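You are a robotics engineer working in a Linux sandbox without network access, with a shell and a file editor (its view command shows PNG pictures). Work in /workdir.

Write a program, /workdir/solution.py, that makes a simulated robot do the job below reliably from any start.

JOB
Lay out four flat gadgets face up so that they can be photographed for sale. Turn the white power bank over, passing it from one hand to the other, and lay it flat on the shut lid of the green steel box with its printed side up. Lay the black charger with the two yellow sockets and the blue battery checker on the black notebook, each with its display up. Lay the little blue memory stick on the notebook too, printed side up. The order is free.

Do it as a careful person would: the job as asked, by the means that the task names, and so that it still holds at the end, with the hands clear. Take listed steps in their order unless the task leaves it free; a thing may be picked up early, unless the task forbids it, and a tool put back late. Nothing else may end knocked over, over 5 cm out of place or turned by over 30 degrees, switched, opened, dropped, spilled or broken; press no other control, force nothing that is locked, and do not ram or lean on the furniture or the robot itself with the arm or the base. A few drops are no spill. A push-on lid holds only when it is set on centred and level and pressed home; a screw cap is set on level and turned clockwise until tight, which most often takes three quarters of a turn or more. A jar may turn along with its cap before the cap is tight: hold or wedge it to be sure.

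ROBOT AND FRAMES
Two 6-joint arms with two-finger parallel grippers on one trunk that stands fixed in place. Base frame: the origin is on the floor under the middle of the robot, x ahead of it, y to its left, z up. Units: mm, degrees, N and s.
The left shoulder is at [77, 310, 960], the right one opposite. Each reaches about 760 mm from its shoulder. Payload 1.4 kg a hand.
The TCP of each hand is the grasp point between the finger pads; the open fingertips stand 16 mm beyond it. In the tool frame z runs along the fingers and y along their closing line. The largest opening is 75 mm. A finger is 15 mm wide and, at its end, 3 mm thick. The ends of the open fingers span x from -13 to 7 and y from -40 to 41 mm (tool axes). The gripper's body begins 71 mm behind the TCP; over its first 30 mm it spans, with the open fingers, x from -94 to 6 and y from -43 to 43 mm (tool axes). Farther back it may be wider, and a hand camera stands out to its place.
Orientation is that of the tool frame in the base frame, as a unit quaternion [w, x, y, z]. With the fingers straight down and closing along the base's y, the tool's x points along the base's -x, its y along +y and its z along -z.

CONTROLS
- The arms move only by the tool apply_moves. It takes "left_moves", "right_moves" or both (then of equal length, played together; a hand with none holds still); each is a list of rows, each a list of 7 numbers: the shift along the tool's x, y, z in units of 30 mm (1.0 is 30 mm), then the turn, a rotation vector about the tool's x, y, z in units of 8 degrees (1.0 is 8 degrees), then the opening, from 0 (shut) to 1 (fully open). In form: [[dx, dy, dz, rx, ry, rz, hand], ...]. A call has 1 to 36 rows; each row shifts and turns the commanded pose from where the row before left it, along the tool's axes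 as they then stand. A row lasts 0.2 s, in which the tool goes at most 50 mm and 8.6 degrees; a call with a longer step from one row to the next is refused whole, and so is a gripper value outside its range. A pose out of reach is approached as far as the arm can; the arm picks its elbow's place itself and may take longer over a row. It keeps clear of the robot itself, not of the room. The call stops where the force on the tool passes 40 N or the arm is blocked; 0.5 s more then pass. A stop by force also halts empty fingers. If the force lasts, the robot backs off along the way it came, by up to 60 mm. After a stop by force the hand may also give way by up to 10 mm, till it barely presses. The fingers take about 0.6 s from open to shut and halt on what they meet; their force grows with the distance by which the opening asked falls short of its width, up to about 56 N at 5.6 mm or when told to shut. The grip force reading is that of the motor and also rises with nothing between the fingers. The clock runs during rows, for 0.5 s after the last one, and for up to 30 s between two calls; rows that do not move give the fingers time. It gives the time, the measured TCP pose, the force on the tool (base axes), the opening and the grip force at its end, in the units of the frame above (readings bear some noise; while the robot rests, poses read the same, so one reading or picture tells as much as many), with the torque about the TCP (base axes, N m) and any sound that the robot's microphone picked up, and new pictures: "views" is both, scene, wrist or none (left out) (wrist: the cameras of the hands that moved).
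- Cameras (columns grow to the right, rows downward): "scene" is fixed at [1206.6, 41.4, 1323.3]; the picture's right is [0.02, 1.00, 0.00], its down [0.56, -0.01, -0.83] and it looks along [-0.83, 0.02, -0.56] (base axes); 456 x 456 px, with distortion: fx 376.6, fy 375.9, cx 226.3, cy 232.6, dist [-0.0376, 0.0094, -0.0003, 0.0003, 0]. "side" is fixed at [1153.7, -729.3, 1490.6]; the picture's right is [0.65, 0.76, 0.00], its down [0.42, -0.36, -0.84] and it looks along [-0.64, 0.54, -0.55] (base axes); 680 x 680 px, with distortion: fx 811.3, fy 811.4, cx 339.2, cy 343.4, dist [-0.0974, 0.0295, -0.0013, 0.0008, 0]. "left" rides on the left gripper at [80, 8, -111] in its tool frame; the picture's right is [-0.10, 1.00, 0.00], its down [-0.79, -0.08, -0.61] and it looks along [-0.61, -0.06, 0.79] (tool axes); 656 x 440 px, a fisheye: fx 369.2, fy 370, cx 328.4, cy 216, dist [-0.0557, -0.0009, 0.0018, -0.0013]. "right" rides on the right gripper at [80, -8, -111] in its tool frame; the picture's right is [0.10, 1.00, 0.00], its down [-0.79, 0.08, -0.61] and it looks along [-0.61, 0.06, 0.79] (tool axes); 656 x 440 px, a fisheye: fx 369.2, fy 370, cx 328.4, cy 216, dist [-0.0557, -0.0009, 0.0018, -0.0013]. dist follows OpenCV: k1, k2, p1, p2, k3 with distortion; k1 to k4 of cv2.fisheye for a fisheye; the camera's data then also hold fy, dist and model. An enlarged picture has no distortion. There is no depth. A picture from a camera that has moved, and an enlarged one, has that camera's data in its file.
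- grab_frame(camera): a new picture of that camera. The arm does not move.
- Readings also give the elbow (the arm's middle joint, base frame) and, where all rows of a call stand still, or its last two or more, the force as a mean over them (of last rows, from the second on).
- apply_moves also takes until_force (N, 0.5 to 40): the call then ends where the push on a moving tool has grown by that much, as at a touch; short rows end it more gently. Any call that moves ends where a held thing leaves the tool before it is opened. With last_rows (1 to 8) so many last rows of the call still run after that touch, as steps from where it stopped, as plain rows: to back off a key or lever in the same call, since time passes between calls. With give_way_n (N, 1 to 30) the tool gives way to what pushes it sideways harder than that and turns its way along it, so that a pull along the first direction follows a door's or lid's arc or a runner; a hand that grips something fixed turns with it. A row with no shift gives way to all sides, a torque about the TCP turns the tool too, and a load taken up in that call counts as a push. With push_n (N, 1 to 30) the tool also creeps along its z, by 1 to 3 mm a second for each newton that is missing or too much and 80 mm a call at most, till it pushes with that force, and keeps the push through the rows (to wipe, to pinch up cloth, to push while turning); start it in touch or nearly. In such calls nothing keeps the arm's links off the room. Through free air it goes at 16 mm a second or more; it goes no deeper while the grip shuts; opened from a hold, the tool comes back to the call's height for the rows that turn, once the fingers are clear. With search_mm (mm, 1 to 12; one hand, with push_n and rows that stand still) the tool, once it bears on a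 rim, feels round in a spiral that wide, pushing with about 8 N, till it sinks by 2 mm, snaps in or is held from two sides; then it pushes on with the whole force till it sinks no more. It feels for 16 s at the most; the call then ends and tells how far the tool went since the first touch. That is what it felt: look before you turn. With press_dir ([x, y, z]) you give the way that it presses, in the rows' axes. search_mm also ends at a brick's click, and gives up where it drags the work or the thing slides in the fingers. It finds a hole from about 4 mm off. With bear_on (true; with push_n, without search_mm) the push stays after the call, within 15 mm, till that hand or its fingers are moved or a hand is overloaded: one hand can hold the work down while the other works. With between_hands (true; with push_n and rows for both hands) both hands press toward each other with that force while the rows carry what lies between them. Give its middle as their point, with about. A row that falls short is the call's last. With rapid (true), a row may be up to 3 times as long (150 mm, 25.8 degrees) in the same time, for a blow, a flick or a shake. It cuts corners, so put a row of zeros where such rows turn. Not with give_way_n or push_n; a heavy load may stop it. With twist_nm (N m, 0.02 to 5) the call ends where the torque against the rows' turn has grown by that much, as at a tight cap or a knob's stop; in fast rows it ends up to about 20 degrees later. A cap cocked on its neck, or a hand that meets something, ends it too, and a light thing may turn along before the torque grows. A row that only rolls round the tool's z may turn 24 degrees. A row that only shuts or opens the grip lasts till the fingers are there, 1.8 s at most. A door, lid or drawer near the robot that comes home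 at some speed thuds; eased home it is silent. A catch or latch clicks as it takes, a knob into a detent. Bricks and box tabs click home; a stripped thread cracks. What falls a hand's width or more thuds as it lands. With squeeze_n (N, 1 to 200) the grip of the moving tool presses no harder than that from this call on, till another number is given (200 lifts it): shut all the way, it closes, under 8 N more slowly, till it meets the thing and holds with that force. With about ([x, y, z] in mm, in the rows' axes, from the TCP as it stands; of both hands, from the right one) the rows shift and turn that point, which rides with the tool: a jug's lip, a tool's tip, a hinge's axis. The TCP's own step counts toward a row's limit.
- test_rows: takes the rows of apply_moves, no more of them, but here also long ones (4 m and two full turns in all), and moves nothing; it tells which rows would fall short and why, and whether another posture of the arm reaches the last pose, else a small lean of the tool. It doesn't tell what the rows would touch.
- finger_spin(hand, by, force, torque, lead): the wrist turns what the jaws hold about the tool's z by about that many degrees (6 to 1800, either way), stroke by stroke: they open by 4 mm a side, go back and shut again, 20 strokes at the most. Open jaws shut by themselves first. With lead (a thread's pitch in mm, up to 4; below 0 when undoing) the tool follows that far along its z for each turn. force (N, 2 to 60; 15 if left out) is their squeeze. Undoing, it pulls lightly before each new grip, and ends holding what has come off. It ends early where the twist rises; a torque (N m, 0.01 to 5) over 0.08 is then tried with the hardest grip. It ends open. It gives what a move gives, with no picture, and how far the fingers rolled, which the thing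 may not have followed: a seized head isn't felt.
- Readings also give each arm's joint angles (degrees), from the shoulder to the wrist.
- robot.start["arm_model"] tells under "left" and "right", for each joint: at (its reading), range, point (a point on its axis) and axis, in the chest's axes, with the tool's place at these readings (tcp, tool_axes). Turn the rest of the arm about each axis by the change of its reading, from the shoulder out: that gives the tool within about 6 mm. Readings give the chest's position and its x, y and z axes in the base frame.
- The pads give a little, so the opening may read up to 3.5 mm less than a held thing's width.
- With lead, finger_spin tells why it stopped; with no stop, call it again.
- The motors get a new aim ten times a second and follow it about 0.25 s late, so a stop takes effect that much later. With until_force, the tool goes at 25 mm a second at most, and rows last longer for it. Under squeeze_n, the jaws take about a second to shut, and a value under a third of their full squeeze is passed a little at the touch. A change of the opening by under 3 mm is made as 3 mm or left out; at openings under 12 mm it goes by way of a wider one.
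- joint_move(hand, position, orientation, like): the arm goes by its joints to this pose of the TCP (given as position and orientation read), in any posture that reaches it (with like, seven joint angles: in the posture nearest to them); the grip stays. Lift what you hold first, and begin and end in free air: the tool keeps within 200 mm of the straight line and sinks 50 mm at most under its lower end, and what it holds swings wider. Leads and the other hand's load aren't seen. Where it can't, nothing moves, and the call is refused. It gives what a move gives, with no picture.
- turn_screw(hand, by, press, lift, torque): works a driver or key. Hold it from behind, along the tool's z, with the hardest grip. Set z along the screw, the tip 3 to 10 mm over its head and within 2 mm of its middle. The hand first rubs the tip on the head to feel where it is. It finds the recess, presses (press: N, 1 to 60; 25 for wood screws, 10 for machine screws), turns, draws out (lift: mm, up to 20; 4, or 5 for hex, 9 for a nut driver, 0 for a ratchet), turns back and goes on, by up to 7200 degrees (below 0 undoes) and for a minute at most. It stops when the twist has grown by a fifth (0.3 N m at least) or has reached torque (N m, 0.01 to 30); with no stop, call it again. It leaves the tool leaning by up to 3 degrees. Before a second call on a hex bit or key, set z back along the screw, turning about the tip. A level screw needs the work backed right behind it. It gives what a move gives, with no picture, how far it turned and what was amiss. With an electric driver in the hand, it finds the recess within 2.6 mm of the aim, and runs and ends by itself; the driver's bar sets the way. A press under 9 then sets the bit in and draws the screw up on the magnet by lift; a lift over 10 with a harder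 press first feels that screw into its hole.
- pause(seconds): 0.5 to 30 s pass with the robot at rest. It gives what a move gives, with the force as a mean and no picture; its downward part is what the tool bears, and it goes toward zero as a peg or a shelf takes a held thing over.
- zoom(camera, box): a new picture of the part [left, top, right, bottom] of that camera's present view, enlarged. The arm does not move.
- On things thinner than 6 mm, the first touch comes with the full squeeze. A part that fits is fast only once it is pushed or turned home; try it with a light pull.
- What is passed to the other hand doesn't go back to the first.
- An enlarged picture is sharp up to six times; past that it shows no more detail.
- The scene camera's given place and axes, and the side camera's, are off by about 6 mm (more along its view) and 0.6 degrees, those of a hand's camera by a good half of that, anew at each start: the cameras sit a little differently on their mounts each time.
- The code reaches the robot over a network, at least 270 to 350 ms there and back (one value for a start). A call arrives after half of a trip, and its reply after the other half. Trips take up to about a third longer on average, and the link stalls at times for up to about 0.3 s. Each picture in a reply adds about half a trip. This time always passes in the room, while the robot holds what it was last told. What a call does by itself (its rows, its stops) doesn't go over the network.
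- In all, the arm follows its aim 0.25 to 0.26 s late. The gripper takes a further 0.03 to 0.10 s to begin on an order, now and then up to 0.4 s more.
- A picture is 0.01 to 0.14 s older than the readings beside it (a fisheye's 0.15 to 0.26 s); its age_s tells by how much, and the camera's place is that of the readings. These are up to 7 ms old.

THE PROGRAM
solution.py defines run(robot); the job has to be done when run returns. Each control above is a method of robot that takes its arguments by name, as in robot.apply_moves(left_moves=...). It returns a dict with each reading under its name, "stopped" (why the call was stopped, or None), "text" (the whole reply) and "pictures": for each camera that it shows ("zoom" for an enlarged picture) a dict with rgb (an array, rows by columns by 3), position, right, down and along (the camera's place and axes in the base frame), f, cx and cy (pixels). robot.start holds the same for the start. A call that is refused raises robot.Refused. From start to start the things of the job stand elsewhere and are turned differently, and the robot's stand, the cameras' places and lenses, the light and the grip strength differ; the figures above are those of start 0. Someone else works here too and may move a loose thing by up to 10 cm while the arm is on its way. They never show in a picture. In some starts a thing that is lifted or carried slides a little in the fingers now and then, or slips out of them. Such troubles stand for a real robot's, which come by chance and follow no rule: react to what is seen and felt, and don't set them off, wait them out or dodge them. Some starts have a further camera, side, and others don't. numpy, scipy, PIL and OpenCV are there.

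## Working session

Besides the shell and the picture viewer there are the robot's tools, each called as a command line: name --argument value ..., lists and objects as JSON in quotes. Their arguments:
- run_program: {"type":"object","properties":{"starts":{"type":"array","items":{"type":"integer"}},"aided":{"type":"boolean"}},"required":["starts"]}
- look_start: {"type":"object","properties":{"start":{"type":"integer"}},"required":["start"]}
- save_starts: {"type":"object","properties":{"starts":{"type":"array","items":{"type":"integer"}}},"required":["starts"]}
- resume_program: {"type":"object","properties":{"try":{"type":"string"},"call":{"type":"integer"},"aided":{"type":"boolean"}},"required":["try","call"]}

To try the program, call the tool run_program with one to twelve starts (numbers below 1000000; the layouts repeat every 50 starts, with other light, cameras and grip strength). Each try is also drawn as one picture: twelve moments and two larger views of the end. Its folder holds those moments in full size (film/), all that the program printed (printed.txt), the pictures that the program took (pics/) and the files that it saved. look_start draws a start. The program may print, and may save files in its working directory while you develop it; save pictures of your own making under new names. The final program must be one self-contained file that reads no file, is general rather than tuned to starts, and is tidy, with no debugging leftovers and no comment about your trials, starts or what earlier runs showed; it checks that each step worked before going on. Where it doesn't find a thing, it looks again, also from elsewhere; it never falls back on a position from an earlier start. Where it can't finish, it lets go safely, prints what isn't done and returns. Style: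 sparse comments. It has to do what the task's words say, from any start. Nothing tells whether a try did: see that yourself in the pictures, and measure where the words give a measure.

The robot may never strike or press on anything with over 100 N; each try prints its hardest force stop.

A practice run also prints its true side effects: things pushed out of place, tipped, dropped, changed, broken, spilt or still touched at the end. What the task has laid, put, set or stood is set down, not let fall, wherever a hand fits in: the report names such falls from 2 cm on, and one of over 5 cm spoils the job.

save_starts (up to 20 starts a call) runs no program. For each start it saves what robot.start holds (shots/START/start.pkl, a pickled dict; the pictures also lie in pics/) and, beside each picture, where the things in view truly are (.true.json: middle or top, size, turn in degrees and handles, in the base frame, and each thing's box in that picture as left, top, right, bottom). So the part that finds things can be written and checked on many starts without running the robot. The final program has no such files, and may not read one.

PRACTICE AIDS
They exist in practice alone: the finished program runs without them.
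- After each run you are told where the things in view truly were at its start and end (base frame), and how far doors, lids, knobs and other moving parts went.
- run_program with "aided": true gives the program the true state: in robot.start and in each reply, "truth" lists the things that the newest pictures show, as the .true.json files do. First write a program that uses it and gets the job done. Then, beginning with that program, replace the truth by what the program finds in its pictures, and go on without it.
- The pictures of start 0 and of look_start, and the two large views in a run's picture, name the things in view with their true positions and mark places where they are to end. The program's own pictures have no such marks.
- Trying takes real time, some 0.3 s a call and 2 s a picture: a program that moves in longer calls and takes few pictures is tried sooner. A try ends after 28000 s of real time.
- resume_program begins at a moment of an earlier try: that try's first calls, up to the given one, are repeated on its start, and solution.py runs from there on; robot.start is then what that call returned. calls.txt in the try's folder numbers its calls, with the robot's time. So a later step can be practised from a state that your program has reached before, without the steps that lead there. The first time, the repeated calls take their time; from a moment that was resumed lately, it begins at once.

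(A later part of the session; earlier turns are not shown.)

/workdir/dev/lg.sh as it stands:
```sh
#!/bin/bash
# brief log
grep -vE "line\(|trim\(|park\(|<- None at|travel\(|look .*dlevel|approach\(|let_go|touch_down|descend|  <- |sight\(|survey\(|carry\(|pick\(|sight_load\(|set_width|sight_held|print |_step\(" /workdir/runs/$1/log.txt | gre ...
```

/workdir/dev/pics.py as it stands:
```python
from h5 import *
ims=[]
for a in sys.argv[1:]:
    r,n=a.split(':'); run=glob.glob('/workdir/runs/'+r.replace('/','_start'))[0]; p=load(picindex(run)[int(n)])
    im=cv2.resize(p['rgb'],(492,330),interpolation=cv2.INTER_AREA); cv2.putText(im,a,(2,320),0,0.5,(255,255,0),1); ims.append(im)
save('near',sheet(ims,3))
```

run_program --starts '[254,255,256,257,258,259,260,261,262,263]'

```text
start 254: the program ran to its end; ended at 250 s after 148 calls; force stops 0; side effects: none; picture: runs/031_start254/film.png
truly, at the start (base frame, mm): power bank middle [429.0, 92.0, 728.0], turned 87.0 degrees; battery box lid middle [419.0, 248.0, 792.0], turned to -0.0 degrees (shut 0.0, open 105.0); black dual charger middle [318.0, -269.0, 736.0], turned 61.0 degrees; notebook middle [587.0, -102.0, 726.0], turned 82.0 degrees; blue battery checker middle [309.0, -1.0, 729.0], turned -129.0 degrees; usb stick middle [408.0, -366.0, 724.0], turned -155.0 degrees; dual charger current roller middle [324.0, -229.0, 751.0], turned to -0.0 degrees (shut 0.0, open 360.0); dual charger power inlet middle [302.0, -238.0, 734.0], slid to -0.0 (shut 0.0, open 0.0); lid middle [585.0, 630.0, 930.0], turned -90.0 degrees; mug middle [585.0, 510.0, 767.0], turned 30.0 degrees; water bottle middle [585.0, 630.0, 826.0], turned -90.0 degrees; green steel battery box middle [420.0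, 244.0, 757.0], turned 0.0 degrees; sponge middle [585.0, 400.0, 736.0]; battery checker socket middle [290.0, 15.0, 729.0], slid to -0.0 (shut 0.0, open 0.0); battery box catch middle [420.0, 167.0, 799.0], turned to 0.0 degrees (shut 0.0, open 90.0); blue flight battery middle [601.0, 278.0, 733.0], turned 3.0 degrees
truly, at the end (base frame, mm): power bank middle [421.0, 252.0, 801.0], turned -90.0 degrees; battery box lid middle [419.0, 248.0, 792.0], turned to -0.0 degrees (shut 0.0, open 105.0); black dual charger middle [617.0, -126.0, 749.0], turned -8.0 degrees; notebook middle [587.0, -102.0, 726.0], turned 82.0 degrees; blue battery checker middle [517.0, -108.0, 742.0], turned 81.0 degrees; usb stick middle [540.0, -44.0, 737.0], turned 172.0 degrees; battery box catch middle [420.0, 167.0, 799.0], turned to 0.0 degrees (shut 0.0, open 90.0); green steel battery box middle [420.0, 244.0, 757.0], turned 0.0 degrees; kitchen scale middle [380.0, -550.0, 729.0], turned -90.0 degrees; kitchen scale tare button middle [294.0, -605.0, 739.0], slid to -0.0 (shut 0.0, open 2.0); battery checker socket middle [541.0, -112.0, 742.0], slid to -0.0 (shut 0.0, open 0.0); blue flight battery middle [601.0, 278.0, 733.0], turned 3.0 degrees; sponge middle [585.0, 400.0, 736.0]; green flight battery middle [601.0, 212.0, 733.0], turned -2.0 degrees
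truly, parts that move: battery box lid turns from 0 (shut) to 105 (open) degrees: -0 at the start, -0 to -0 on the way, -0 at the end; dual charger current roller turns from 0 (shut) to 360 (open) degrees: -0 at the start, -0 to -0 on the way, -0 at the end; dual charger power inlet slides from 0 (shut) to 0 (open) mm: -0 at the start, -0 to -0 on the way, -0 at the end; battery checker socket slides from 0 (shut) to 0 (open) mm: -0 at the start, -0 to 0.3 on the way, -0 at the end; battery box catch turns from 0 (shut) to 90 (open) degrees: 0 at the start, 0 to 0 on the way, 0 at the end; kitchen scale tare button slides from 0 (shut) to 2 (open) mm: -0 at the start, -0 to -0 on the way, -0 at the end; dual charger start key slides from 0 (shut) to 2 (open) mm: -0 at the start, -0 to -0 on the way, -0 at the end; dual charger store key slides from 0 (shut) to 2 (open) mm: -0 at the start, -0 to -0 on the way, -0 at the end
Done: all four things lie in their places.
calls 148 t 245

start 255: the program ran to its end; ended at 241 s after 142 calls; force stops 0; side effects: none; picture: runs/031_start255/film.png
truly, at the start (base frame, mm): power bank middle [379.0, 42.0, 728.0], turned 87.0 degrees; battery box lid middle [369.0, 198.0, 792.0], turned to -0.0 degrees (shut 0.0, open 105.0); black dual charger middle [257.0, -255.0, 736.0], turned -48.0 degrees; notebook middle [476.0, -105.0, 726.0], turned -81.0 degrees; blue battery checker middle [291.0, -136.0, 729.0], turned 16.0 degrees; usb stick middle [394.0, -320.0, 724.0], turned 95.0 degrees; battery box catch middle [370.0, 117.0, 799.0], turned to 0.0 degrees (shut 0.0, open 90.0); green steel battery box middle [370.0, 194.0, 757.0], turned 0.0 degrees; dual charger start key middle [278.0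, -287.0, 753.0], slid to -0.0 (shut 0.0, open 2.0); dual charger current roller middle [293.0, -274.0, 751.0], turned to -0.0 degrees (shut 0.0, open 360.0); dual charger store key middle [271.0, -293.0, 753.0], slid to -0.0 (shut 0.0, open 2.0); orange flight battery middle [551.0, 98.0, 733.0], turned 1.0 degrees; purple flight battery middle [551.0, 32.0, 733.0], turned -4.0 degrees; dual charger power inlet middle [292.0, -250.0, 734.0], slid to -0.0 (shut 0.0, open 0.0); green flight battery middle [551.0, 162.0, 733.0], turned -2.0 degrees; blue flight battery middle [551.0, 228.0, 733.0], turned 3.0 degrees
truly, at the end (base frame, mm): power bank middle [366.0, 202.0, 801.0], turned -90.0 degrees; battery box lid middle [369.0, 198.0, 792.0], turned to -0.0 degrees (shut 0.0, open 105.0); black dual charger middle [532.0, -104.0, 749.0], turned -81.0 degrees; notebook middle [476.0, -105.0, 726.0], turned -81.0 degrees; blue battery checker middle [439.0, -129.0, 742.0], turned 9.0 degrees; usb stick middle [418.0, -70.0, 737.0], turned 9.0 degrees; battery box catch middle [370.0, 117.0, 799.0], turned to 0.0 degrees (shut 0.0, open 90.0); green steel battery box middle [370.0, 194.0, 757.0], turned 0.0 degrees; battery checker socket middle [443.0, -153.0, 742.0], slid to -0.0 (shut 0.0, open 0.0); sponge middle [535.0, 350.0, 736.0]; dual charger store key middle [523.0, -143.0, 766.0], slid to -0.0 (shut 0.0, open 2.0); mug middle [535.0, 460.0, 767.0], turned 30.0 degrees; blue flight battery middle [551.0, 228.0, 733.0], turned 3.0 degrees; kitchen scale middle [330.0, -600.0, 729.0], turned -90.0 degrees; dual charger right socket middle [505.0, -122.0, 747.0], slid to -0.0 (shut 0.0, open 0.0); dual charger start key middle [532.0, -142.0, 766.0],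 slid to -0.0 (shut 0.0, open 2.0)
truly, parts that move: battery box lid turns from 0 (shut) to 105 (open) degrees: -0 at the start, -0 to -0 on the way, -0 at the end; battery box catch turns from 0 (shut) to 90 (open) degrees: 0 at the start, 0 to 0 on the way, 0 at the end; dual charger start key slides from 0 (shut) to 2 (open) mm: -0 at the start, -0 to -0 on the way, -0 at the end; dual charger current roller turns from 0 (shut) to 360 (open) degrees: -0 at the start, -0 to -0 on the way, -0 at the end; dual charger store key slides from 0 (shut) to 2 (open) mm: -0 at the start, -0 to -0 on the way, -0 at the end; dual charger power inlet slides from 0 (shut) to 0 (open) mm: -0 at the start, -0 to 0.3 on the way, -0 at the end; battery checker socket slides from 0 (shut) to 0 (open) mm: -0 at the start, -0 to 0.3 on the way, -0 at the end; dual charger right socket slides from 0 (shut) to 0 (open) mm: -0 at the start, -0 to -0 on the way, -0 at the end
Done: all four things lie in their places.
calls 142 t 236

start 256: the program ran to its end; ended at 260 s after 151 calls; force stops 0; side effects: none; picture: runs/031_start256/film.png
truly, at the start (base frame, mm): power bank middle [429.0, 92.0, 728.0], turned 87.0 degrees; battery box lid middle [419.0, 248.0, 792.0], turned to -0.0 degrees (shut 0.0, open 105.0); black dual charger middle [367.0, -241.0, 736.0], turned -58.0 degrees; notebook middle [576.0, -83.0, 726.0], turned -7.0 degrees; blue battery checker middle [345.0, -81.0, 729.0], turned 19.0 degrees; usb stick middle [478.0, -392.0, 724.0], turned -24.0 degrees; dual charger start key middle [382.0, -276.0, 753.0], slid to -0.0 (shut 0.0, open 2.0); dual charger store key middle [374.0, -281.0, 753.0], slid to -0.0 (shut 0.0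, open 2.0); dual charger current roller middle [399.0, -266.0, 751.0], turned to -0.0 degrees (shut 0.0, open 360.0); dual charger right socket middle [349.0, -268.0, 734.0], slid to -0.0 (shut 0.0, open 0.0); dual charger left socket middle [334.0, -244.0, 734.0], slid to -0.0 (shut 0.0, open 0.0); dual charger power inlet middle [402.0, -242.0, 734.0], slid to -0.0 (shut 0.0, open 0.0); battery box catch middle [420.0, 167.0, 799.0], turned to 0.0 degrees (shut 0.0, open 90.0); battery checker socket middle [353.0, -104.0, 729.0], slid to -0.0 (shut 0.0, open 0.0); green steel battery box middle [420.0, 244.0, 757.0], turned 0.0 degrees; steel parts dish middle [605.0, -285.0, 741.0], turned -90.0 degrees
truly, at the end (base frame, mm): power bank middle [416.0, 252.0, 801.0], turned -89.0 degrees; battery box lid middle [419.0, 248.0, 792.0], turned to -0.0 degrees (shut 0.0, open 105.0); black dual charger middle [580.0, -40.0, 749.0], turned -7.0 degrees; notebook middle [576.0, -83.0, 726.0], turned -7.0 degrees; blue battery checker middle [588.0, -133.0, 742.0], turned -97.0 degrees; usb stick middle [527.0, -125.0, 737.0], turned 83.0 degrees; battery box catch middle [420.0, 167.0, 799.0], turned to 0.0 degrees (shut 0.0, open 90.0); green steel battery box middle [420.0, 244.0, 757.0], turned 0.0 degrees; kitchen scale middle [380.0, -550.0, 729.0], turned -90.0 degrees; kitchen scale tare button middle [294.0, -605.0, 739.0], slid to -0.0 (shut 0.0, open 2.0); blue flight battery middle [601.0, 278.0, 733.0], turned 3.0 degrees; sponge middle [585.0, 400.0, 736.0]; green flight battery middle [601.0, 212.0, 733.0], turned -2.0 degrees; battery checker socket middle [563.0, -129.0, 742.0], slid to -0.0 (shut 0.0, open 0.0)
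truly, parts that move: battery box lid turns from 0 (shut) to 105 (open) degrees: -0 at the start, -0 to -0 on the way, -0 at the end; dual charger start key slides from 0 (shut) to 2 (open) mm: -0 at the start, -0 to -0 on the way, -0 at the end; dual charger store key slides from 0 (shut) to 2 (open) mm: -0 at the start, -0 to -0 on the way, -0 at the end; dual charger current roller turns from 0 (shut) to 360 (open) degrees: -0 at the start, -0 to -0 on the way, -0 at the end; dual charger right socket slides from 0 (shut) to 0 (open) mm: -0 at the start, -0 to -0 on the way, -0 at the end; dual charger left socket slides from 0 (shut) to 0 (open) mm: -0 at the start, -0 to -0 on the way, -0 at the end; dual charger power inlet slides from 0 (shut) to 0 (open) mm: -0 at the start, -0 to -0 on the way, -0 at the end; battery box catch turns from 0 (shut) to 90 (open) degrees: 0 at the start, 0 to 0 on the way, 0 at the end
Done: all four things lie in their places.
calls 151 t 255

start 257: the program ran to its end; ended at 254 s after 151 calls; force stops 0; side effects: none; picture: runs/031_start257/film.png
truly, at the start (base frame, mm): power bank middle [430.0, 43.0, 728.0], turned 87.0 degrees; battery box lid middle [419.0, 198.0, 792.0], turned to -0.0 degrees (shut 0.0, open 105.0); black dual charger middle [318.0, -284.0, 736.0], turned -170.0 degrees; notebook middle [579.0, -136.0, 726.0], turned 0.0 degrees; blue battery checker middle [321.0, -12.0, 729.0], turned 57.0 degrees; usb stick middle [454.0, -332.0, 724.0], turned 165.0 degrees; dual charger store key middle [278.0, -276.0, 753.0], slid to -0.0 (shut 0.0, open 2.0); dual charger start key middle [280.0, -285.0, 753.0], slid to -0.0 (shut 0.0, open 2.0); dual charger current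 roller middle [283.0, -304.0, 751.0], turned to -0.0 degrees (shut 0.0, open 360.0); dual charger left socket middle [327.0, -253.0, 734.0], slid to -0.0 (shut 0.0, open 0.0); dual charger right socket middle [299.0, -257.0, 734.0], slid to -0.0 (shut 0.0, open 0.0); dual charger power inlet middle [304.0, -317.0, 734.0], slid to -0.0 (shut 0.0, open 0.0); battery checker socket middle [342.0, -26.0, 729.0], slid to -0.0 (shut 0.0, open 0.0); lid middle [585.0, 580.0, 930.0], turned -90.0 degrees; green steel battery box middle [420.0, 194.0, 757.0], turned 0.0 degrees; mug middle [585.0, 460.0, 767.0], turned 30.0 degrees
truly, at the end (base frame, mm): power bank middle [416.0, 202.0, 801.0], turned -89.0 degrees; battery box lid middle [419.0, 198.0, 792.0], turned to -0.0 degrees (shut 0.0, open 105.0); black dual charger middle [555.0, -100.0, 749.0], turned 90.0 degrees; notebook middle [579.0, -136.0, 726.0], turned 0.0 degrees; blue battery checker middle [599.0, -192.0, 742.0], turned 1.0 degrees; usb stick middle [537.0, -199.0, 737.0], turned -89.0 degrees; battery box catch middle [420.0, 117.0, 799.0], turned to 0.0 degrees (shut 0.0, open 90.0); green steel battery box middle [420.0, 194.0, 757.0], turned 0.0 degrees; kitchen scale middle [380.0, -600.0, 729.0], turned -90.0 degrees; kitchen scale tare button middle [294.0, -655.0, 739.0], slid to -0.0 (shut 0.0, open 2.0); sponge middle [585.0, 350.0, 736.0]; blue flight battery middle [601.0, 228.0, 733.0], turned 3.0 degrees; dual charger power inlet middle [526.0, -80.0, 747.0], slid to -0.0 (shut 0.0, open 0.0); mug middle [585.0, 460.0, 767.0], turned 30.0 degrees; battery checker socket middle [599.0, -217.0, 742.0], slid to -0.0 (shut 0.0, open 0.0); steel parts dish middle [605.0, -335.0, 741.0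], turned -90.0 degrees
truly, parts that move: battery box lid turns from 0 (shut) to 105 (open) degrees: -0 at the start, -0 to -0 on the way, -0 at the end; dual charger store key slides from 0 (shut) to 2 (open) mm: -0 at the start, -0 to -0 on the way, -0 at the end; dual charger start key slides from 0 (shut) to 2 (open) mm: -0 at the start, -0 to -0 on the way, -0 at the end; dual charger current roller turns from 0 (shut) to 360 (open) degrees: -0 at the start, -0 to -0 on the way, -0 at the end; dual charger left socket slides from 0 (shut) to 0 (open) mm: -0 at the start, -0 to 0.3 on the way, -0 at the end; dual charger right socket slides from 0 (shut) to 0 (open) mm: -0 at the start, -0 to 0.3 on the way, -0 at the end; dual charger power inlet slides from 0 (shut) to 0 (open) mm: -0 at the start, -0 to -0 on the way, -0 at the end; battery checker socket slides from 0 (shut) to 0 (open) mm: -0 at the start, -0 to 0.3 on the way, -0 at the end
Done: all four things lie in their places.
calls 151 t 250

start 258: the program ran to its end; ended at 409 s after 257 calls; force stops 0; side effects: none; picture: runs/031_start258/film.png
truly, at the start (base frame, mm): power bank middle [429.0, 42.0, 728.0], turned 87.0 degrees; battery box lid middle [419.0, 198.0, 792.0], turned to -0.0 degrees (shut 0.0, open 105.0); black dual charger middle [332.0, -327.0, 736.0], turned -90.0 degrees; notebook middle [657.0, -121.0, 726.0], turned -74.0 degrees; blue battery checker middle [326.0, -34.0, 729.0], turned 8.0 degrees; usb stick middle [416.0, -419.0, 724.0], turned -8.0 degrees; dual charger left socket middle [302.0, -313.0, 734.0], slid to -0.0 (shut 0.0, open 0.0); dual charger current roller middle [346.0, -365.0, 751.0], turned to -0.0 degrees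 (shut 0.0, open 360.0); dual charger start key middle [326.0, -365.0, 753.0], slid to -0.0 (shut 0.0, open 2.0); dual charger store key middle [317.0, -365.0, 753.0], slid to -0.0 (shut 0.0, open 2.0); dual charger power inlet middle [361.0, -347.0, 734.0], slid to -0.0 (shut 0.0, open 0.0); dual charger right socket middle [302.0, -341.0, 734.0], slid to -0.0 (shut 0.0, open 0.0); lid middle [585.0, 580.0, 930.0], turned -90.0 degrees; mug middle [585.0, 460.0, 767.0], turned 30.0 degrees; battery checker socket middle [329.0, -58.0, 729.0], slid to -0.0 (shut 0.0, open 0.0); water bottle middle [585.0, 580.0, 826.0], turned -90.0 degrees
truly, at the end (base frame, mm): power bank middle [416.0, 206.0, 801.0], turned -94.0 degrees; battery box lid middle [419.0, 198.0, 792.0], turned to -0.0 degrees (shut 0.0, open 105.0); black dual charger middle [639.0, -167.0, 749.0], turned 16.0 degrees; notebook middle [657.0, -121.0, 726.0], turned -74.0 degrees; blue battery checker middle [679.0, -83.0, 742.0], turned -163.0 degrees; usb stick middle [593.0, -104.0, 737.0], turned 16.0 degrees; green steel battery box middle [420.0, 194.0, 757.0], turned 0.0 degrees; battery box catch middle [420.0, 117.0, 799.0], turned to 0.0 degrees (shut 0.0, open 90.0); kitchen scale middle [380.0, -600.0, 729.0], turned -90.0 degrees; sponge middle [585.0, 350.0, 736.0]; mug middle [585.0, 460.0, 767.0], turned 30.0 degrees; kitchen scale tare button middle [294.0, -655.0, 739.0], slid to -0.0 (shut 0.0, open 2.0); blue flight battery middle [601.0, 228.0, 733.0], turned 3.0 degrees
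truly, parts that move: battery box lid turns from 0 (shut) to 105 (open) degrees: -0 at the start, -0 to -0 on the way, -0 at the end; dual charger left socket slides from 0 (shut) to 0 (open) mm: -0 at the start, -0 to 0.3 on the way, -0 at the end; dual charger current roller turns from 0 (shut) to 360 (open) degrees: -0 at the start, -0 to -0 on the way, -0 at the end; dual charger start key slides from 0 (shut) to 2 (open) mm: -0 at the start, -0 to -0 on the way, -0 at the end; dual charger store key slides from 0 (shut) to 2 (open) mm: -0 at the start, -0 to -0 on the way, -0 at the end; dual charger power inlet slides from 0 (shut) to 0 (open) mm: -0 at the start, -0 to -0 on the way, -0 at the end; dual charger right socket slides from 0 (shut) to 0 (open) mm: -0 at the start, -0 to 0.3 on the way, -0 at the end; battery checker socket slides from 0 (shut) to 0 (open) mm: -0 at the start, -0 to 0.3 on the way, -0 at the end
Setback: the right arm was stopped: stopped in row 13 (right hand): the held thing left the tool; the commanded pose is now the measured one
Setback: the right arm was stopped: stopped in row 5 (right hand): the held thing left the tool; the commanded pose is now the measured one
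Setback: the right arm was stopped: stopped in row 6 (right hand): the held thing left the tool; the commanded pose is now the measured one
Done: all four things lie in their places.
calls 257 t 404

start 259: the program ran to its end; ended at 299 s after 178 calls; force stops 0; side effects: none; picture: runs/031_start259/film.png
truly, at the start (base frame, mm): power bank middle [429.0, 92.0, 728.0], turned 87.0 degrees; battery box lid middle [419.0, 248.0, 792.0], turned to -0.0 degrees (shut 0.0, open 105.0); black dual charger middle [312.0, -221.0, 736.0], turned -80.0 degrees; notebook middle [553.0, -85.0, 726.0], turned -84.0 degrees; blue battery checker middle [370.0, 12.0, 729.0], turned 169.0 degrees; usb stick middle [479.0, -401.0, 724.0], turned -25.0 degrees; battery box catch middle [420.0, 167.0, 799.0], turned to 0.0 degrees (shut 0.0, open 90.0); battery checker socket middle [375.0, 36.0, 729.0], slid to -0.0 (shut 0.0, open 0.0); dual charger start key middle [313.0, -259.0, 753.0], slid to -0.0 (shut 0.0, open 2.0); dual charger store key middle [304.0, -261.0, 753.0], slid to -0.0 (shut 0.0, open 2.0); dual charger left socket middle [280.0, -212.0, 734.0], slid to -0.0 (shut 0.0, open 0.0); dual charger current roller middle [332.0, -256.0, 751.0], turned to -0.0 degrees (shut 0.0, open 360.0); dual charger right socket middle [285.0, -240.0, 734.0], slid to -0.0 (shut 0.0, open 0.0); dual charger power inlet middle [344.0, -235.0, 734.0], slid to -0.0 (shut 0.0, open 0.0); green steel battery box middle [420.0, 244.0, 757.0], turned 0.0 degrees; purple flight battery middle [601.0, 82.0, 733.0], turned -4.0 degrees
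truly, at the end (base frame, mm): power bank middle [413.0, 255.0, 801.0], turned -89.0 degrees; battery box lid middle [419.0, 248.0, 792.0], turned to -0.0 degrees (shut 0.0, open 105.0); black dual charger middle [598.0, -115.0, 749.0], turned 6.0 degrees; notebook middle [553.0, -85.0, 726.0], turned -84.0 degrees; blue battery checker middle [488.0, -79.0, 742.0], turned 96.0 degrees; usb stick middle [505.0, -145.0, 737.0], turned 6.0 degrees; battery box catch middle [420.0, 167.0, 799.0], turned to 0.0 degrees (shut 0.0, open 90.0); green steel battery box middle [420.0, 244.0, 757.0], turned 0.0 degrees; kitchen scale middle [380.0, -550.0, 729.0], turned -90.0 degrees; kitchen scale tare button middle [294.0, -605.0, 739.0], slid to -0.0 (shut 0.0, open 2.0); battery checker socket middle [513.0, -77.0, 742.0], slid to -0.0 (shut 0.0, open 0.0); blue flight battery middle [601.0, 279.0, 733.0], turned 3.0 degrees; sponge middle [585.0, 400.0, 736.0]; green flight battery middle [601.0, 213.0, 733.0], turned -2.0 degrees
truly, parts that move: battery box lid turns from 0 (shut) to 105 (open) degrees: -0 at the start, -0 to -0 on the way, -0 at the end; battery box catch turns from 0 (shut) to 90 (open) degrees: 0 at the start, 0 to 0 on the way, 0 at the end; battery checker socket slides from 0 (shut) to 0 (open) mm: -0 at the start, -0 to 0.3 on the way, -0 at the end; dual charger start key slides from 0 (shut) to 2 (open) mm: -0 at the start, -0 to -0 on the way, -0 at the end; dual charger store key slides from 0 (shut) to 2 (open) mm: -0 at the start, -0 to -0 on the way, -0 at the end; dual charger left socket slides from 0 (shut) to 0 (open) mm: -0 at the start, -0 to -0 on the way, -0 at the end; dual charger current roller turns from 0 (shut) to 360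 (open) degrees: -0 at the start, -0 to -0 on the way, -0 at the end; dual charger right socket slides from 0 (shut) to 0 (open) mm: -0 at the start, -0 to 0.3 on the way, -0 at the end
Setback: the right arm was stopped: stopped in row 6 (right hand): the held thing left the tool; the commanded pose is now the measured one
Done: all four things lie in their places.
calls 178 t 295

start 260: the program ran to its end; ended at 311 s after 176 calls; force stops 0; side effects: none; picture: runs/031_start260/film.png
truly, at the start (base frame, mm): power bank middle [379.0, 142.0, 728.0], turned 87.0 degrees; battery box lid middle [369.0, 298.0, 792.0], turned to -0.0 degrees (shut 0.0, open 105.0); black dual charger middle [251.0, -269.0, 736.0], turned 171.0 degrees; notebook middle [485.0, -13.0, 726.0], turned -96.0 degrees; blue battery checker middle [249.0, -127.0, 729.0], turned -90.0 degrees; usb stick middle [378.0, -289.0, 724.0], turned 4.0 degrees; battery box catch middle [370.0, 217.0, 799.0], turned to 0.0 degrees (shut 0.0, open 90.0); dual charger store key middle [216.0, -248.0, 753.0], slid to -0.0 (shut 0.0, open 2.0); dual charger start key middle [214.0, -258.0, 753.0], slid to -0.0 (shut 0.0, open 2.0); dual charger left socket middle [270.0, -242.0, 734.0], slid to -0.0 (shut 0.0, open 0.0); dual charger right socket middle [242.0, -238.0, 734.0], slid to -0.0 (shut 0.0, open 0.0); dual charger current roller middle [211.0, -277.0, 751.0], turned to -0.0 degrees (shut 0.0, open 360.0); battery checker socket middle [224.0, -127.0, 729.0], slid to -0.0 (shut 0.0, open 0.0); green steel battery box middle [370.0, 294.0, 757.0], turned 0.0 degrees; dual charger power inlet middle [227.0, -295.0, 734.0], slid to -0.0 (shut 0.0, open 0.0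); purple flight battery middle [551.0, 132.0, 733.0], turned -4.0 degrees
truly, at the end (base frame, mm): power bank middle [369.0, 305.0, 801.0], turned -90.0 degrees; battery box lid middle [369.0, 298.0, 792.0], turned to -0.0 degrees (shut 0.0, open 105.0); black dual charger middle [518.0, -9.0, 749.0], turned 173.0 degrees; notebook middle [485.0, -13.0, 726.0], turned -96.0 degrees; blue battery checker middle [423.0, -21.0, 742.0], turned -97.0 degrees; usb stick middle [503.0, -69.0, 737.0], turned -6.0 degrees; battery box catch middle [370.0, 217.0, 799.0], turned to 0.0 degrees (shut 0.0, open 90.0); green steel battery box middle [370.0, 294.0, 757.0], turned 0.0 degrees; kitchen scale middle [330.0, -500.0, 729.0], turned -90.0 degrees; kitchen scale tare button middle [244.0, -555.0, 739.0], slid to -0.0 (shut 0.0, open 2.0); blue flight battery middle [551.0, 328.0, 733.0], turned 3.0 degrees; green flight battery middle [551.0, 262.0, 733.0], turned -2.0 degrees; battery checker socket middle [399.0, -18.0, 742.0], slid to -0.0 (shut 0.0, open 0.0); orange flight battery middle [551.0, 198.0, 733.0], turned 1.0 degrees; steel parts dish middle [555.0, -235.0, 741.0], turned -90.0 degrees; sponge middle [535.0, 450.0, 736.0]
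truly, parts that move: battery box lid turns from 0 (shut) to 105 (open) degrees: -0 at the start, -0 to -0 on the way, -0 at the end; battery box catch turns from 0 (shut) to 90 (open) degrees: 0 at the start, 0 to 0 on the way, 0 at the end; dual charger store key slides from 0 (shut) to 2 (open) mm: -0 at the start, -0 to -0 on the way, -0 at the end; dual charger start key slides from 0 (shut) to 2 (open) mm: -0 at the start, -0 to -0 on the way, -0 at the end; dual charger left socket slides from 0 (shut) to 0 (open) mm: -0 at the start, -0 to 0.3 on the way, -0 at the end; dual charger right socket slides from 0 (shut) to 0 (open) mm: -0 at the start, -0 to 0.3 on the way, -0 at the end; dual charger current roller turns from 0 (shut) to 360 (open) degrees: -0 at the start, -0 to -0 on the way, -0 at the end; battery checker socket slides from 0 (shut) to 0 (open) mm: -0 at the start, -0 to 0.3 on the way, -0 at the end
Done: all four things lie in their places.
calls 176 t 306

start 261: the program ran to its end; ended at 303 s after 172 calls; force stops 0; side effects: none; picture: runs/031_start261/film.png
truly, at the start (base frame, mm): power bank middle [431.0, 155.0, 728.0], turned 75.0 degrees; battery box lid middle [419.0, 298.0, 792.0], turned to -0.0 degrees (shut 0.0, open 105.0); black dual charger middle [307.0, -224.0, 736.0], turned -167.0 degrees; notebook middle [601.0, -19.0, 726.0], turned 8.0 degrees; blue battery checker middle [346.0, 92.0, 729.0], turned -119.0 degrees; usb stick middle [428.0, -307.0, 724.0], turned -124.0 degrees; battery box catch middle [420.0, 217.0, 799.0], turned to 0.0 degrees (shut 0.0, open 90.0); battery checker socket middle [325.0, 104.0, 729.0], slid to -0.0 (shut 0.0, open 0.0); dual charger store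 key middle [267.0, -218.0, 753.0], slid to -0.0 (shut 0.0, open 2.0); dual charger start key middle [269.0, -228.0, 753.0], slid to -0.0 (shut 0.0, open 2.0); dual charger left socket middle [314.0, -192.0, 734.0], slid to -0.0 (shut 0.0, open 0.0); dual charger current roller middle [273.0, -246.0, 751.0], turned to -0.0 degrees (shut 0.0, open 360.0); dual charger right socket middle [287.0, -199.0, 734.0], slid to -0.0 (shut 0.0, open 0.0); green steel battery box middle [420.0, 294.0, 757.0], turned 0.0 degrees; purple flight battery middle [601.0, 132.0, 733.0], turned -4.0 degrees; orange flight battery middle [601.0, 198.0, 733.0], turned 1.0 degrees
truly, at the end (base frame, mm): power bank middle [407.0, 304.0, 801.0], turned -90.0 degrees; battery box lid middle [419.0, 298.0, 792.0], turned to -0.0 degrees (shut 0.0, open 105.0); black dual charger middle [608.0, -44.0, 749.0], turned 8.0 degrees; notebook middle [601.0, -19.0, 726.0], turned 8.0 degrees; blue battery checker middle [584.0, 32.0, 742.0], turned -172.0 degrees; usb stick middle [604.0, -101.0, 737.0], turned -172.0 degrees; battery box catch middle [420.0, 217.0, 799.0], turned to 0.0 degrees (shut 0.0, open 90.0); green steel battery box middle [420.0, 294.0, 757.0], turned 0.0 degrees; kitchen scale middle [380.0, -500.0, 729.0], turned -90.0 degrees; kitchen scale tare button middle [294.0, -555.0, 739.0], slid to -0.0 (shut 0.0, open 2.0); green flight battery middle [601.0, 262.0, 733.0], turned -2.0 degrees; blue flight battery middle [601.0, 328.0, 733.0], turned 3.0 degrees; orange flight battery middle [601.0, 198.0, 733.0], turned 1.0 degrees; steel parts dish middle [605.0, -235.0, 741.0], turned -90.0 degrees
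truly, parts that move: battery box lid turns from 0 (shut) to 105 (open) degrees: -0 at the start, -0 to -0 on the way, -0 at the end; battery box catch turns from 0 (shut) to 90 (open) degrees: 0 at the start, 0 to 0 on the way, 0 at the end; battery checker socket slides from 0 (shut) to 0 (open) mm: -0 at the start, -0 to 0.3 on the way, -0 at the end; dual charger store key slides from 0 (shut) to 2 (open) mm: -0 at the start, -0 to -0 on the way, -0 at the end; dual charger start key slides from 0 (shut) to 2 (open) mm: -0 at the start, -0 to -0 on the way, -0 at the end; dual charger left socket slides from 0 (shut) to 0 (open) mm: -0 at the start, -0 to 0.3 on the way, -0 at the end; dual charger current roller turns from 0 (shut) to 360 (open) degrees: -0 at the start, -0 to -0 on the way, -0 at the end; dual charger right socket slides from 0 (shut) to 0 (open) mm: -0 at the start, -0 to 0.3 on the way, -0 at the end
Done: all four things lie in their places.
calls 172 t 298

start 262: the program ran to its end; ended at 249 s after 135 calls; force stops 0; side effects: none; picture: runs/031_start262/film.png
truly, at the start (base frame, mm): power bank middle [389.0, 52.0, 728.0], turned 72.0 degrees; battery box lid middle [369.0, 198.0, 792.0], turned to -0.0 degrees (shut 0.0, open 105.0); black dual charger middle [263.0, -273.0, 736.0], turned 142.0 degrees; notebook middle [514.0, -122.0, 726.0], turned -70.0 degrees; blue battery checker middle [306.0, 5.0, 729.0], turned 158.0 degrees; usb stick middle [386.0, -262.0, 724.0], turned -178.0 degrees; battery box catch middle [370.0, 117.0, 799.0], turned to 0.0 degrees (shut 0.0, open 90.0); dual charger store key middle [242.0, -238.0, 753.0], slid to -0.0 (shut 0.0, open 2.0); dual charger start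 key middle [236.0, -246.0, 753.0], slid to -0.0 (shut 0.0, open 2.0); dual charger left socket middle [292.0, -258.0, 734.0], slid to -0.0 (shut 0.0, open 0.0); dual charger current roller middle [224.0, -261.0, 751.0], turned to -0.0 degrees (shut 0.0, open 360.0); dual charger right socket middle [270.0, -241.0, 734.0], slid to -0.0 (shut 0.0, open 0.0); battery checker socket middle [316.0, 28.0, 729.0], slid to -0.0 (shut 0.0, open 0.0); green steel battery box middle [370.0, 194.0, 757.0], turned 0.0 degrees; orange flight battery middle [551.0, 98.0, 733.0], turned 1.0 degrees; purple flight battery middle [551.0, 32.0, 733.0], turned -4.0 degrees
truly, at the end (base frame, mm): power bank middle [370.0, 204.0, 801.0], turned -90.0 degrees; battery box lid middle [369.0, 198.0, 792.0], turned to -0.0 degrees (shut 0.0, open 105.0); black dual charger middle [528.0, -116.0, 749.0], turned 109.0 degrees; notebook middle [514.0, -122.0, 726.0], turned -70.0 degrees; blue battery checker middle [457.0, -164.0, 742.0], turned -70.0 degrees; usb stick middle [440.0, -102.0, 737.0], turned -160.0 degrees; green steel battery box middle [370.0, 194.0, 757.0], turned 0.0 degrees; battery box catch middle [370.0, 117.0, 799.0], turned to 0.0 degrees (shut 0.0, open 90.0); battery checker socket middle [434.0, -172.0, 742.0], slid to -0.0 (shut 0.0, open 0.0); sponge middle [535.0, 350.0, 736.0]; kitchen scale middle [330.0, -600.0, 729.0], turned -90.0 degrees; mug middle [535.0, 460.0, 767.0], turned 30.0 degrees; dual charger power inlet middle [493.0, -108.0, 747.0], slid to -0.0 (shut 0.0, open 0.0); blue flight battery middle [551.0, 228.0, 733.0], turned 3.0 degrees; dual charger current roller middle [502.0, -85.0, 764.0], turned to -0.0 degrees (shut 0.0, open 360.0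); steel parts dish middle [555.0, -335.0, 741.0], turned -90.0 degrees
truly, parts that move: battery box lid turns from 0 (shut) to 105 (open) degrees: -0 at the start, -0 to -0 on the way, -0 at the end; battery box catch turns from 0 (shut) to 90 (open) degrees: 0 at the start, 0 to 0 on the way, 0 at the end; dual charger store key slides from 0 (shut) to 2 (open) mm: -0 at the start, -0 to -0 on the way, -0 at the end; dual charger start key slides from 0 (shut) to 2 (open) mm: -0 at the start, -0 to -0 on the way, -0 at the end; dual charger left socket slides from 0 (shut) to 0 (open) mm: -0 at the start, -0 to 0.3 on the way, -0 at the end; dual charger current roller turns from 0 (shut) to 360 (open) degrees: -0 at the start, -0 to -0 on the way, -0 at the end; dual charger right socket slides from 0 (shut) to 0 (open) mm: -0 at the start, -0 to 0.3 on the way, -0 at the end; battery checker socket slides from 0 (shut) to 0 (open) mm: -0 at the start, -0 to -0 on the way, -0 at the end
Done: all four things lie in their places.
calls 135 t 245

start 263: the program ran to its end; ended at 338 s after 191 calls; force stops 0; side effects: none; picture: runs/031_start263/film.png
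truly, at the start (base frame, mm): power bank middle [429.0, 142.0, 728.0], turned 87.0 degrees; battery box lid middle [419.0, 298.0, 792.0], turned to -0.0 degrees (shut 0.0, open 105.0); black dual charger middle [309.0, -210.0, 736.0], turned -109.0 degrees; notebook middle [600.0, -61.0, 726.0], turned 90.0 degrees; blue battery checker middle [445.0, 68.0, 729.0], turned 175.0 degrees; usb stick middle [444.0, -275.0, 724.0], turned -146.0 degrees; battery box catch middle [420.0, 217.0, 799.0], turned to 0.0 degrees (shut 0.0, open 90.0); dual charger current roller middle [310.0, -251.0, 751.0], turned to -0.0 degrees (shut 0.0, open 360.0); dual charger start key middle [291.0, -244.0, 753.0], slid to -0.0 (shut 0.0, open 2.0); dual charger left socket middle [286.0, -187.0, 734.0], slid to -0.0 (shut 0.0, open 0.0); dual charger store key middle [282.0, -241.0, 753.0], slid to -0.0 (shut 0.0, open 2.0); dual charger power inlet middle [330.0, -238.0, 734.0], slid to -0.0 (shut 0.0, open 0.0); dual charger right socket middle [277.0, -213.0, 734.0], slid to -0.0 (shut 0.0, open 0.0); green steel battery box middle [420.0, 294.0, 757.0], turned 0.0 degrees; battery checker socket middle [448.0, 92.0, 729.0], slid to -0.0 (shut 0.0, open 0.0); orange flight battery middle [601.0, 198.0, 733.0], turned 1.0 degrees
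truly, at the end (base frame, mm): power bank middle [415.0, 304.0, 801.0], turned -90.0 degrees; battery box lid middle [419.0, 298.0, 792.0], turned to -0.0 degrees (shut 0.0, open 105.0); black dual charger middle [633.0, -84.0, 749.0], turned 180.0 degrees; notebook middle [600.0, -61.0, 726.0], turned 90.0 degrees; blue battery checker middle [536.0, -72.0, 742.0], turned -90.0 degrees; usb stick middle [547.0, -10.0, 737.0], turned -179.0 degrees; battery box catch middle [420.0, 217.0, 799.0], turned to 0.0 degrees (shut 0.0, open 90.0); green steel battery box middle [420.0, 294.0, 757.0], turned 0.0 degrees; kitchen scale middle [380.0, -500.0, 729.0], turned -90.0 degrees; kitchen scale tare button middle [294.0, -555.0, 739.0], slid to -0.0 (shut 0.0, open 2.0); battery checker socket middle [512.0, -72.0, 742.0], slid to -0.0 (shut 0.0, open 0.0); blue flight battery middle [601.0, 328.0, 733.0], turned 3.0 degrees; green flight battery middle [601.0, 262.0, 733.0], turned -2.0 degrees; orange flight battery middle [601.0, 198.0, 733.0], turned 1.0 degrees; steel parts dish middle [605.0, -235.0, 741.0], turned -90.0 degrees
truly, parts that move: battery box lid turns from 0 (shut) to 105 (open) degrees: -0 at the start, -0 to -0 on the way, -0 at the end; battery box catch turns from 0 (shut) to 90 (open) degrees: 0 at the start, 0 to 0 on the way, 0 at the end; dual charger current roller turns from 0 (shut) to 360 (open) degrees: -0 at the start, -0 to -0 on the way, -0 at the end; dual charger start key slides from 0 (shut) to 2 (open) mm: -0 at the start, -0 to -0 on the way, -0 at the end; dual charger left socket slides from 0 (shut) to 0 (open) mm: -0 at the start, -0 to -0 on the way, -0 at the end; dual charger store key slides from 0 (shut) to 2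 (open) mm: -0 at the start, -0 to -0 on the way, -0 at the end; dual charger power inlet slides from 0 (shut) to 0 (open) mm: -0 at the start, -0 to 0.3 on the way, -0 at the end; dual charger right socket slides from 0 (shut) to 0 (open) mm: -0 at the start, -0 to 0.3 on the way, -0 at the end
Setback: the right arm was stopped: stopped in row 6 (right hand): the held thing left the tool; the commanded pose is now the measured one
Done: all four things lie in their places.
calls 191 t 333
```

```bash
cd /workdir/dev && cat endpics.py; python3 endpics.py $(for s in 254 255 256 257 258 259 260 261 262 263; do echo 031/$s; done); ls -t ../v | head -3
```

```text
from h5 import *
ims=[]
for a in sys.argv[1:]:
    run=glob.glob('/workdir/runs/'+a.replace('/','_start'))[0]; idx=picindex(run); ns=sorted(idx)[-2:]
    for n in ns:
        im=cv2.resize(load(idx[n])['rgb'],(300,300),interpolation=cv2.INTER_AREA); cv2.putText(im,a,(2,290),0,0.5,(255,255,0),1); ims.append(im)
save('a',sheet(ims,4))
a.png
near.png
t9.png
```

```bash
cd /workdir/dev && sed -i 's/(300,300)/(210,210)/; s/(2,290)/(2,204)/; s/sheet(ims,4)/sheet(ims,6)/' endpics.py && python3 endpics.py $(for s in 254 255 256 257 258 259 260 261 262 263; do echo 031/$s; done)
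```

```text
(no output)
```

View /workdir/v/a.png

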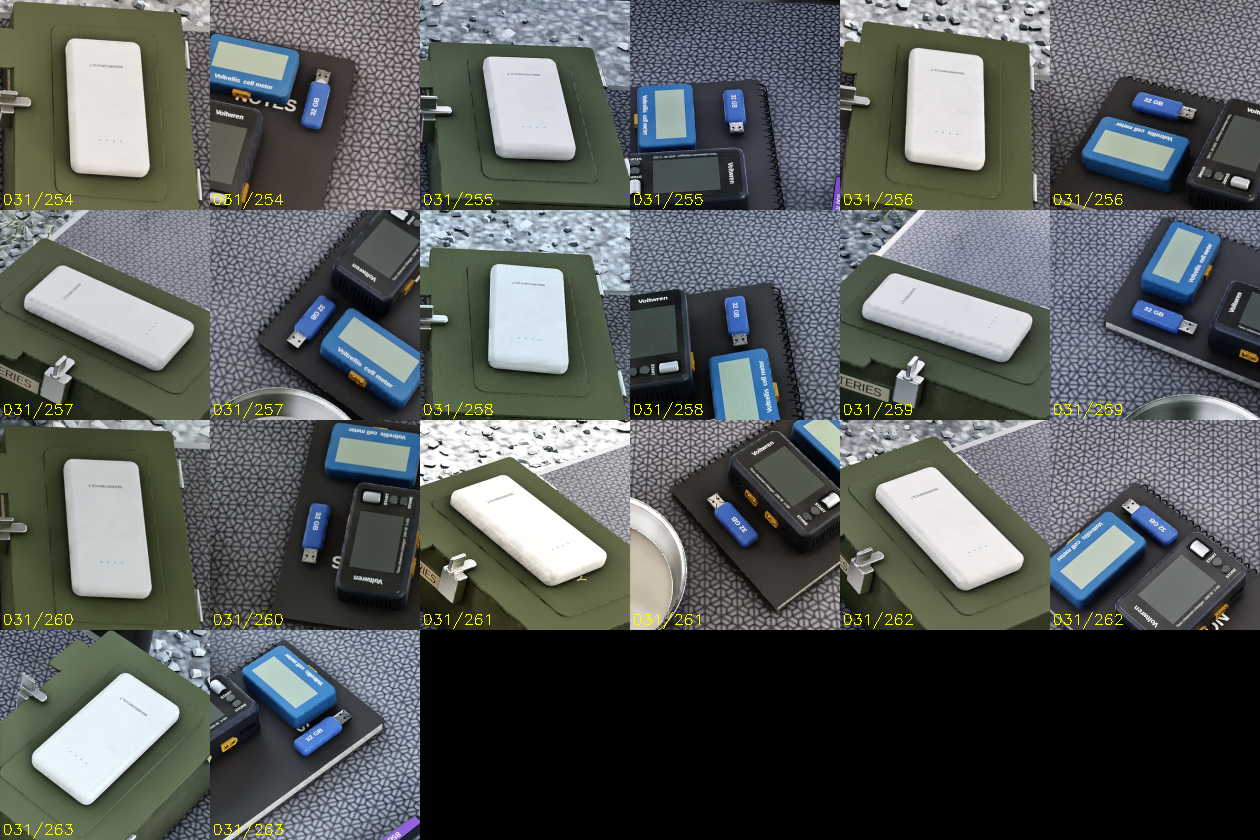

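```bash
cd /workdir && python3 - <<'E'
import glob,numpy as np
v=[]
for f in glob.glob('runs/0[23]*/log.txt'):
    for l in open(f):
        if ' print memory stick ' in l:
            p=l.split(); v.append((float(p[-1]),p[-2],f.split('/')[1],p[0]))
v.sort(); print(len(v)); 
from collections import OrderedDict
seen=OrderedDict()
for x in v:
    if x[0]<0.12: seen.setdefault(x[2],[]).append((x[0],x[1][0],x[3]))
for k,a in seen.items(): print(k,len(a),a[:3])
print(np.percentile([x[0] for x in v],[5,10,25,50,90]))
E
dev/lg.sh 030_start237 140 | grep -iE "stick|DROP" | head -30
```

```text
721
030_start235 1 [(0.0, 'F', '143')]
030_start237 7 [(0.014, 'T', '140'), (0.018, 'T', '116'), (0.018, 'T', '204')]
027_start228 2 [(0.063, 'T', '52'), (0.073, 'T', '27')]
030_start251 15 [(0.072, 'T', '466'), (0.073, 'T', '548'), (0.078, 'T', '453')]
024_start210 3 [(0.086, 'T', '82'), (0.089, 'T', '63'), (0.094, 'T', '36')]
023_start204 5 [(0.091, 'T', '150'), (0.112, 'T', '49'), (0.114, 'T', '106')]
030_start239 2 [(0.096, 'T', '114'), (0.118, 'T', '246')]
[0.126 0.175 0.23  0.28  0.367]
9 settle memory stick [403.6 -387.5 724.5 y-164.6] -> ([403.3 -385.9 724.5 y-169.6], 0.28)
10 settle memory stick [403.6 -387.5 724.5 y-164.6] -> ([410.3 -385.6 724.5 y-162.7], 0.95)
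12 plan_gadget((left, right), (charger, checker, memory stick)) -> Carry(memory stick,right,cost 3.6,to [622.4 -190.0 737.5 y-151.0],grasp <
14 settle memory stick [403.6 -387.5 724.5 y-164.6] -> ([398.9 -391.5 724.5 y-166.9], 0.93)
16 settle memory stick [403.6 -387.5 724.5 y-166.9] -> ([402.3 -386.0 724.5 y-164.0], 0.93)
18 settle memory stick [403.6 -387.5 724.5 y-164.0] -> ([402.6 -389.1 724.5 y-164.8], 0.93)
23 DROP after 13 of 19 rows memory stick [558.9 -246.1 787.8 y-154.8]
24 !! travel: Setback DROP memory stick
35 settle memory stick [554.2 -251.0 724.5 y25.8] -> ([562.9 -259.3 724.5 y19.7], 0.52)
36 settle memory stick [554.2 -251.0 724.5 y25.8] -> ([562.6 -248.5 724.5 y-154.7], 0.69)
38 plan_gadget((left, right), (charger, checker, memory stick)) -> Carry(memory stick,right,cost 3.8,to [554.8 -117.6 737.5 y29.0],grasp <-6
40 settle memory stick [554.2 -251.0 724.5 y25.8] -> ([558.0 -247.0 724.5 y-153.7], 0.86)
44 settle memory stick [554.2 -251.0 724.5 y26.3] -> ([556.3 -250.2 724.5 y-155.8], 0.81)
47 settle memory stick [554.2 -251.0 724.5 y24.2] -> ([565.9 -245.5 724.5 y24.9], 0.87)
68 settle memory stick [557.3 -114.3 737.5 y-150.7] -> ([555.6 -113.4 737.5 y-145.7], -0.11)
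69 settle memory stick [557.3 -114.3 737.5 y-150.7] -> ([539.0 -176.2 737.5 y25.9], -0.00)
80 DROP after 21 of 32 rows checker ([ 503.7 -162.   771.2] [  5.4 -15.4  62.5])
81 !! travel: Setback DROP checker
91 settle memory stick [557.3 -114.3 737.5 y-150.7] -> ([565.1 -108.0 737.5 y-139.8], 0.40)
```

```bash
cd /workdir && awk '$1>=44 && $1<=56' runs/030_start237/log.txt | grep -vE "look |trim\(" | sed -E 's/^ *([0-9]+) +[0-9.]+ +/\1 /' | cut -c1-170 | head -30; cd dev; python3 pics.py 030/237:40 030/237:47 030/237:51 030/239:$(grep -m1 "settle memory stick" <(awk '$1>120' ../runs/030_start239/log.txt) | awk '{print $1}') 2>&1 | tail -1; grep -n "grip on" ../runs/030_start239/log.txt ../runs/030_start251/log.txt | grep "pick:" | cut -c1-100 | head -30 | awk 'NR%4==1'
```

```text
44 settle memory stick [554.2 -251.0 724.5 y26.3] -> ([556.3 -250.2 724.5 y-155.8], 0.81)
44 <- 0.00 [554.2 -251.0 724.5 y24.2] hand <545.6 -253.8 749.3 az26.0 t-19.7 r-0.1> res [-2.4 -1.5 -0.2 -0.1 -0.2 -0.2]
45 line(right, <548.0 -253.7 752.0 az24.2 t-20.0 r0.0>, 12) -> None at <544.9 -253.3 749.7 az24.1 t-19.5 r0.1> w34.5 F[-1.6 -0.5 -1.4]
46 line(right, <548.0 -253.7 752.0 az24.2 t-20.0 r0.0>) -> None at <545.7 -254.5 751.2 az24.1 t-19.6 r-0.0> w34.5 F[ 3.6 -0.2 -2.2]
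46 sight(right, memory stick, True)
47 settle memory stick [554.2 -251.0 724.5 y24.2] -> ([565.9 -245.5 724.5 y24.9], 0.87)
47 <- 0.00 [554.2 -251.0 724.5 y24.9] hand <545.6 -254.3 751.3 az24.2 t-19.5 r0.0> res [-2.1 -1.1 -0.  -0.1 -0.1 -0.1]
47 <- <548.1 -253.8 737.7 az24.9 t-20.0 r0.0> 
47 descend(right, <548.1 -253.8 737.7 az24.9 t-20.0 r0.0>)
48 line(right, <548.1 -253.8 737.7 az24.9 t-20.0 r0.0>, 5) -> None at <546.1 -254.4 737.5 az24.8 t-19.6 r0.3> w34.5 F[-1.7 -0.4  2.1]
48 <- True at <546.1 -254.4 737.5 az24.8 t-19.6 r0.3> w34.5 F[-1.7 -0.4  2.1]
49 set_width(right, 0) -> None at <546.6 -254.3 737.4 az25.1 t-19.7 r0.2> w17.1 F[-1.5  0.2  1.4]
50 line(right, <546.6 -254.3 759.4 az25.1 t-19.7 r0.2>, 6) -> None at <546.8 -254.1 758.6 az25.1 t-19.4 r0.4> w17.1 F[-5.7 -0.4 -0.6]
51 lay(right, [554.8 -117.6 737.5 y29.0], notebook)
51 travel(right, <547.6 -121.6 778.4 az29.0 t-20.0 r0.0>)
52 <- None at <549.3 -118.8 773.2 az29.1 t-19.9 r0.3> w17.1 F[1.3 0.1 1. ]
53 follow_support(right, notebook)
54 settle notebook [630.6 -130.6 726.5 y29.0] -> ([630.6 -130.9 726.5 y29.2], 0.96)
54 <- [0.0 0.0 0.0 y0.0] 
55 line(right, <547.6 -121.6 760.4 az29.0 t-20.0 r0.0>, 8) -> None at <546.3 -120.3 753.8 az29.0 t-19.5 r0.1> w17.1 F[-5.  -2.2  0.7]
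56 line(right, <547.6 -121.6 760.4 az29.0 t-20.0 r0.0>) -> None at <546.6 -122.0 755.9 az29.0 t-19.4 r0.3> w17.1 F[ 3.8  2.4 -2.5]
../runs/030_start239/log.txt:356: 187  362.5       !! pick: Setback the grip on the memory stick mis
../runs/030_start239/log.txt:561: 296  528.5       !! pick: Setback the grip on the memory stick mis
../runs/030_start239/log.txt:795: 414  701.9       !! pick: Setback the grip on the memory stick mis
../runs/030_start251/log.txt:386: 199  348.3       !! pick: Setback the grip on the memory stick mis
```

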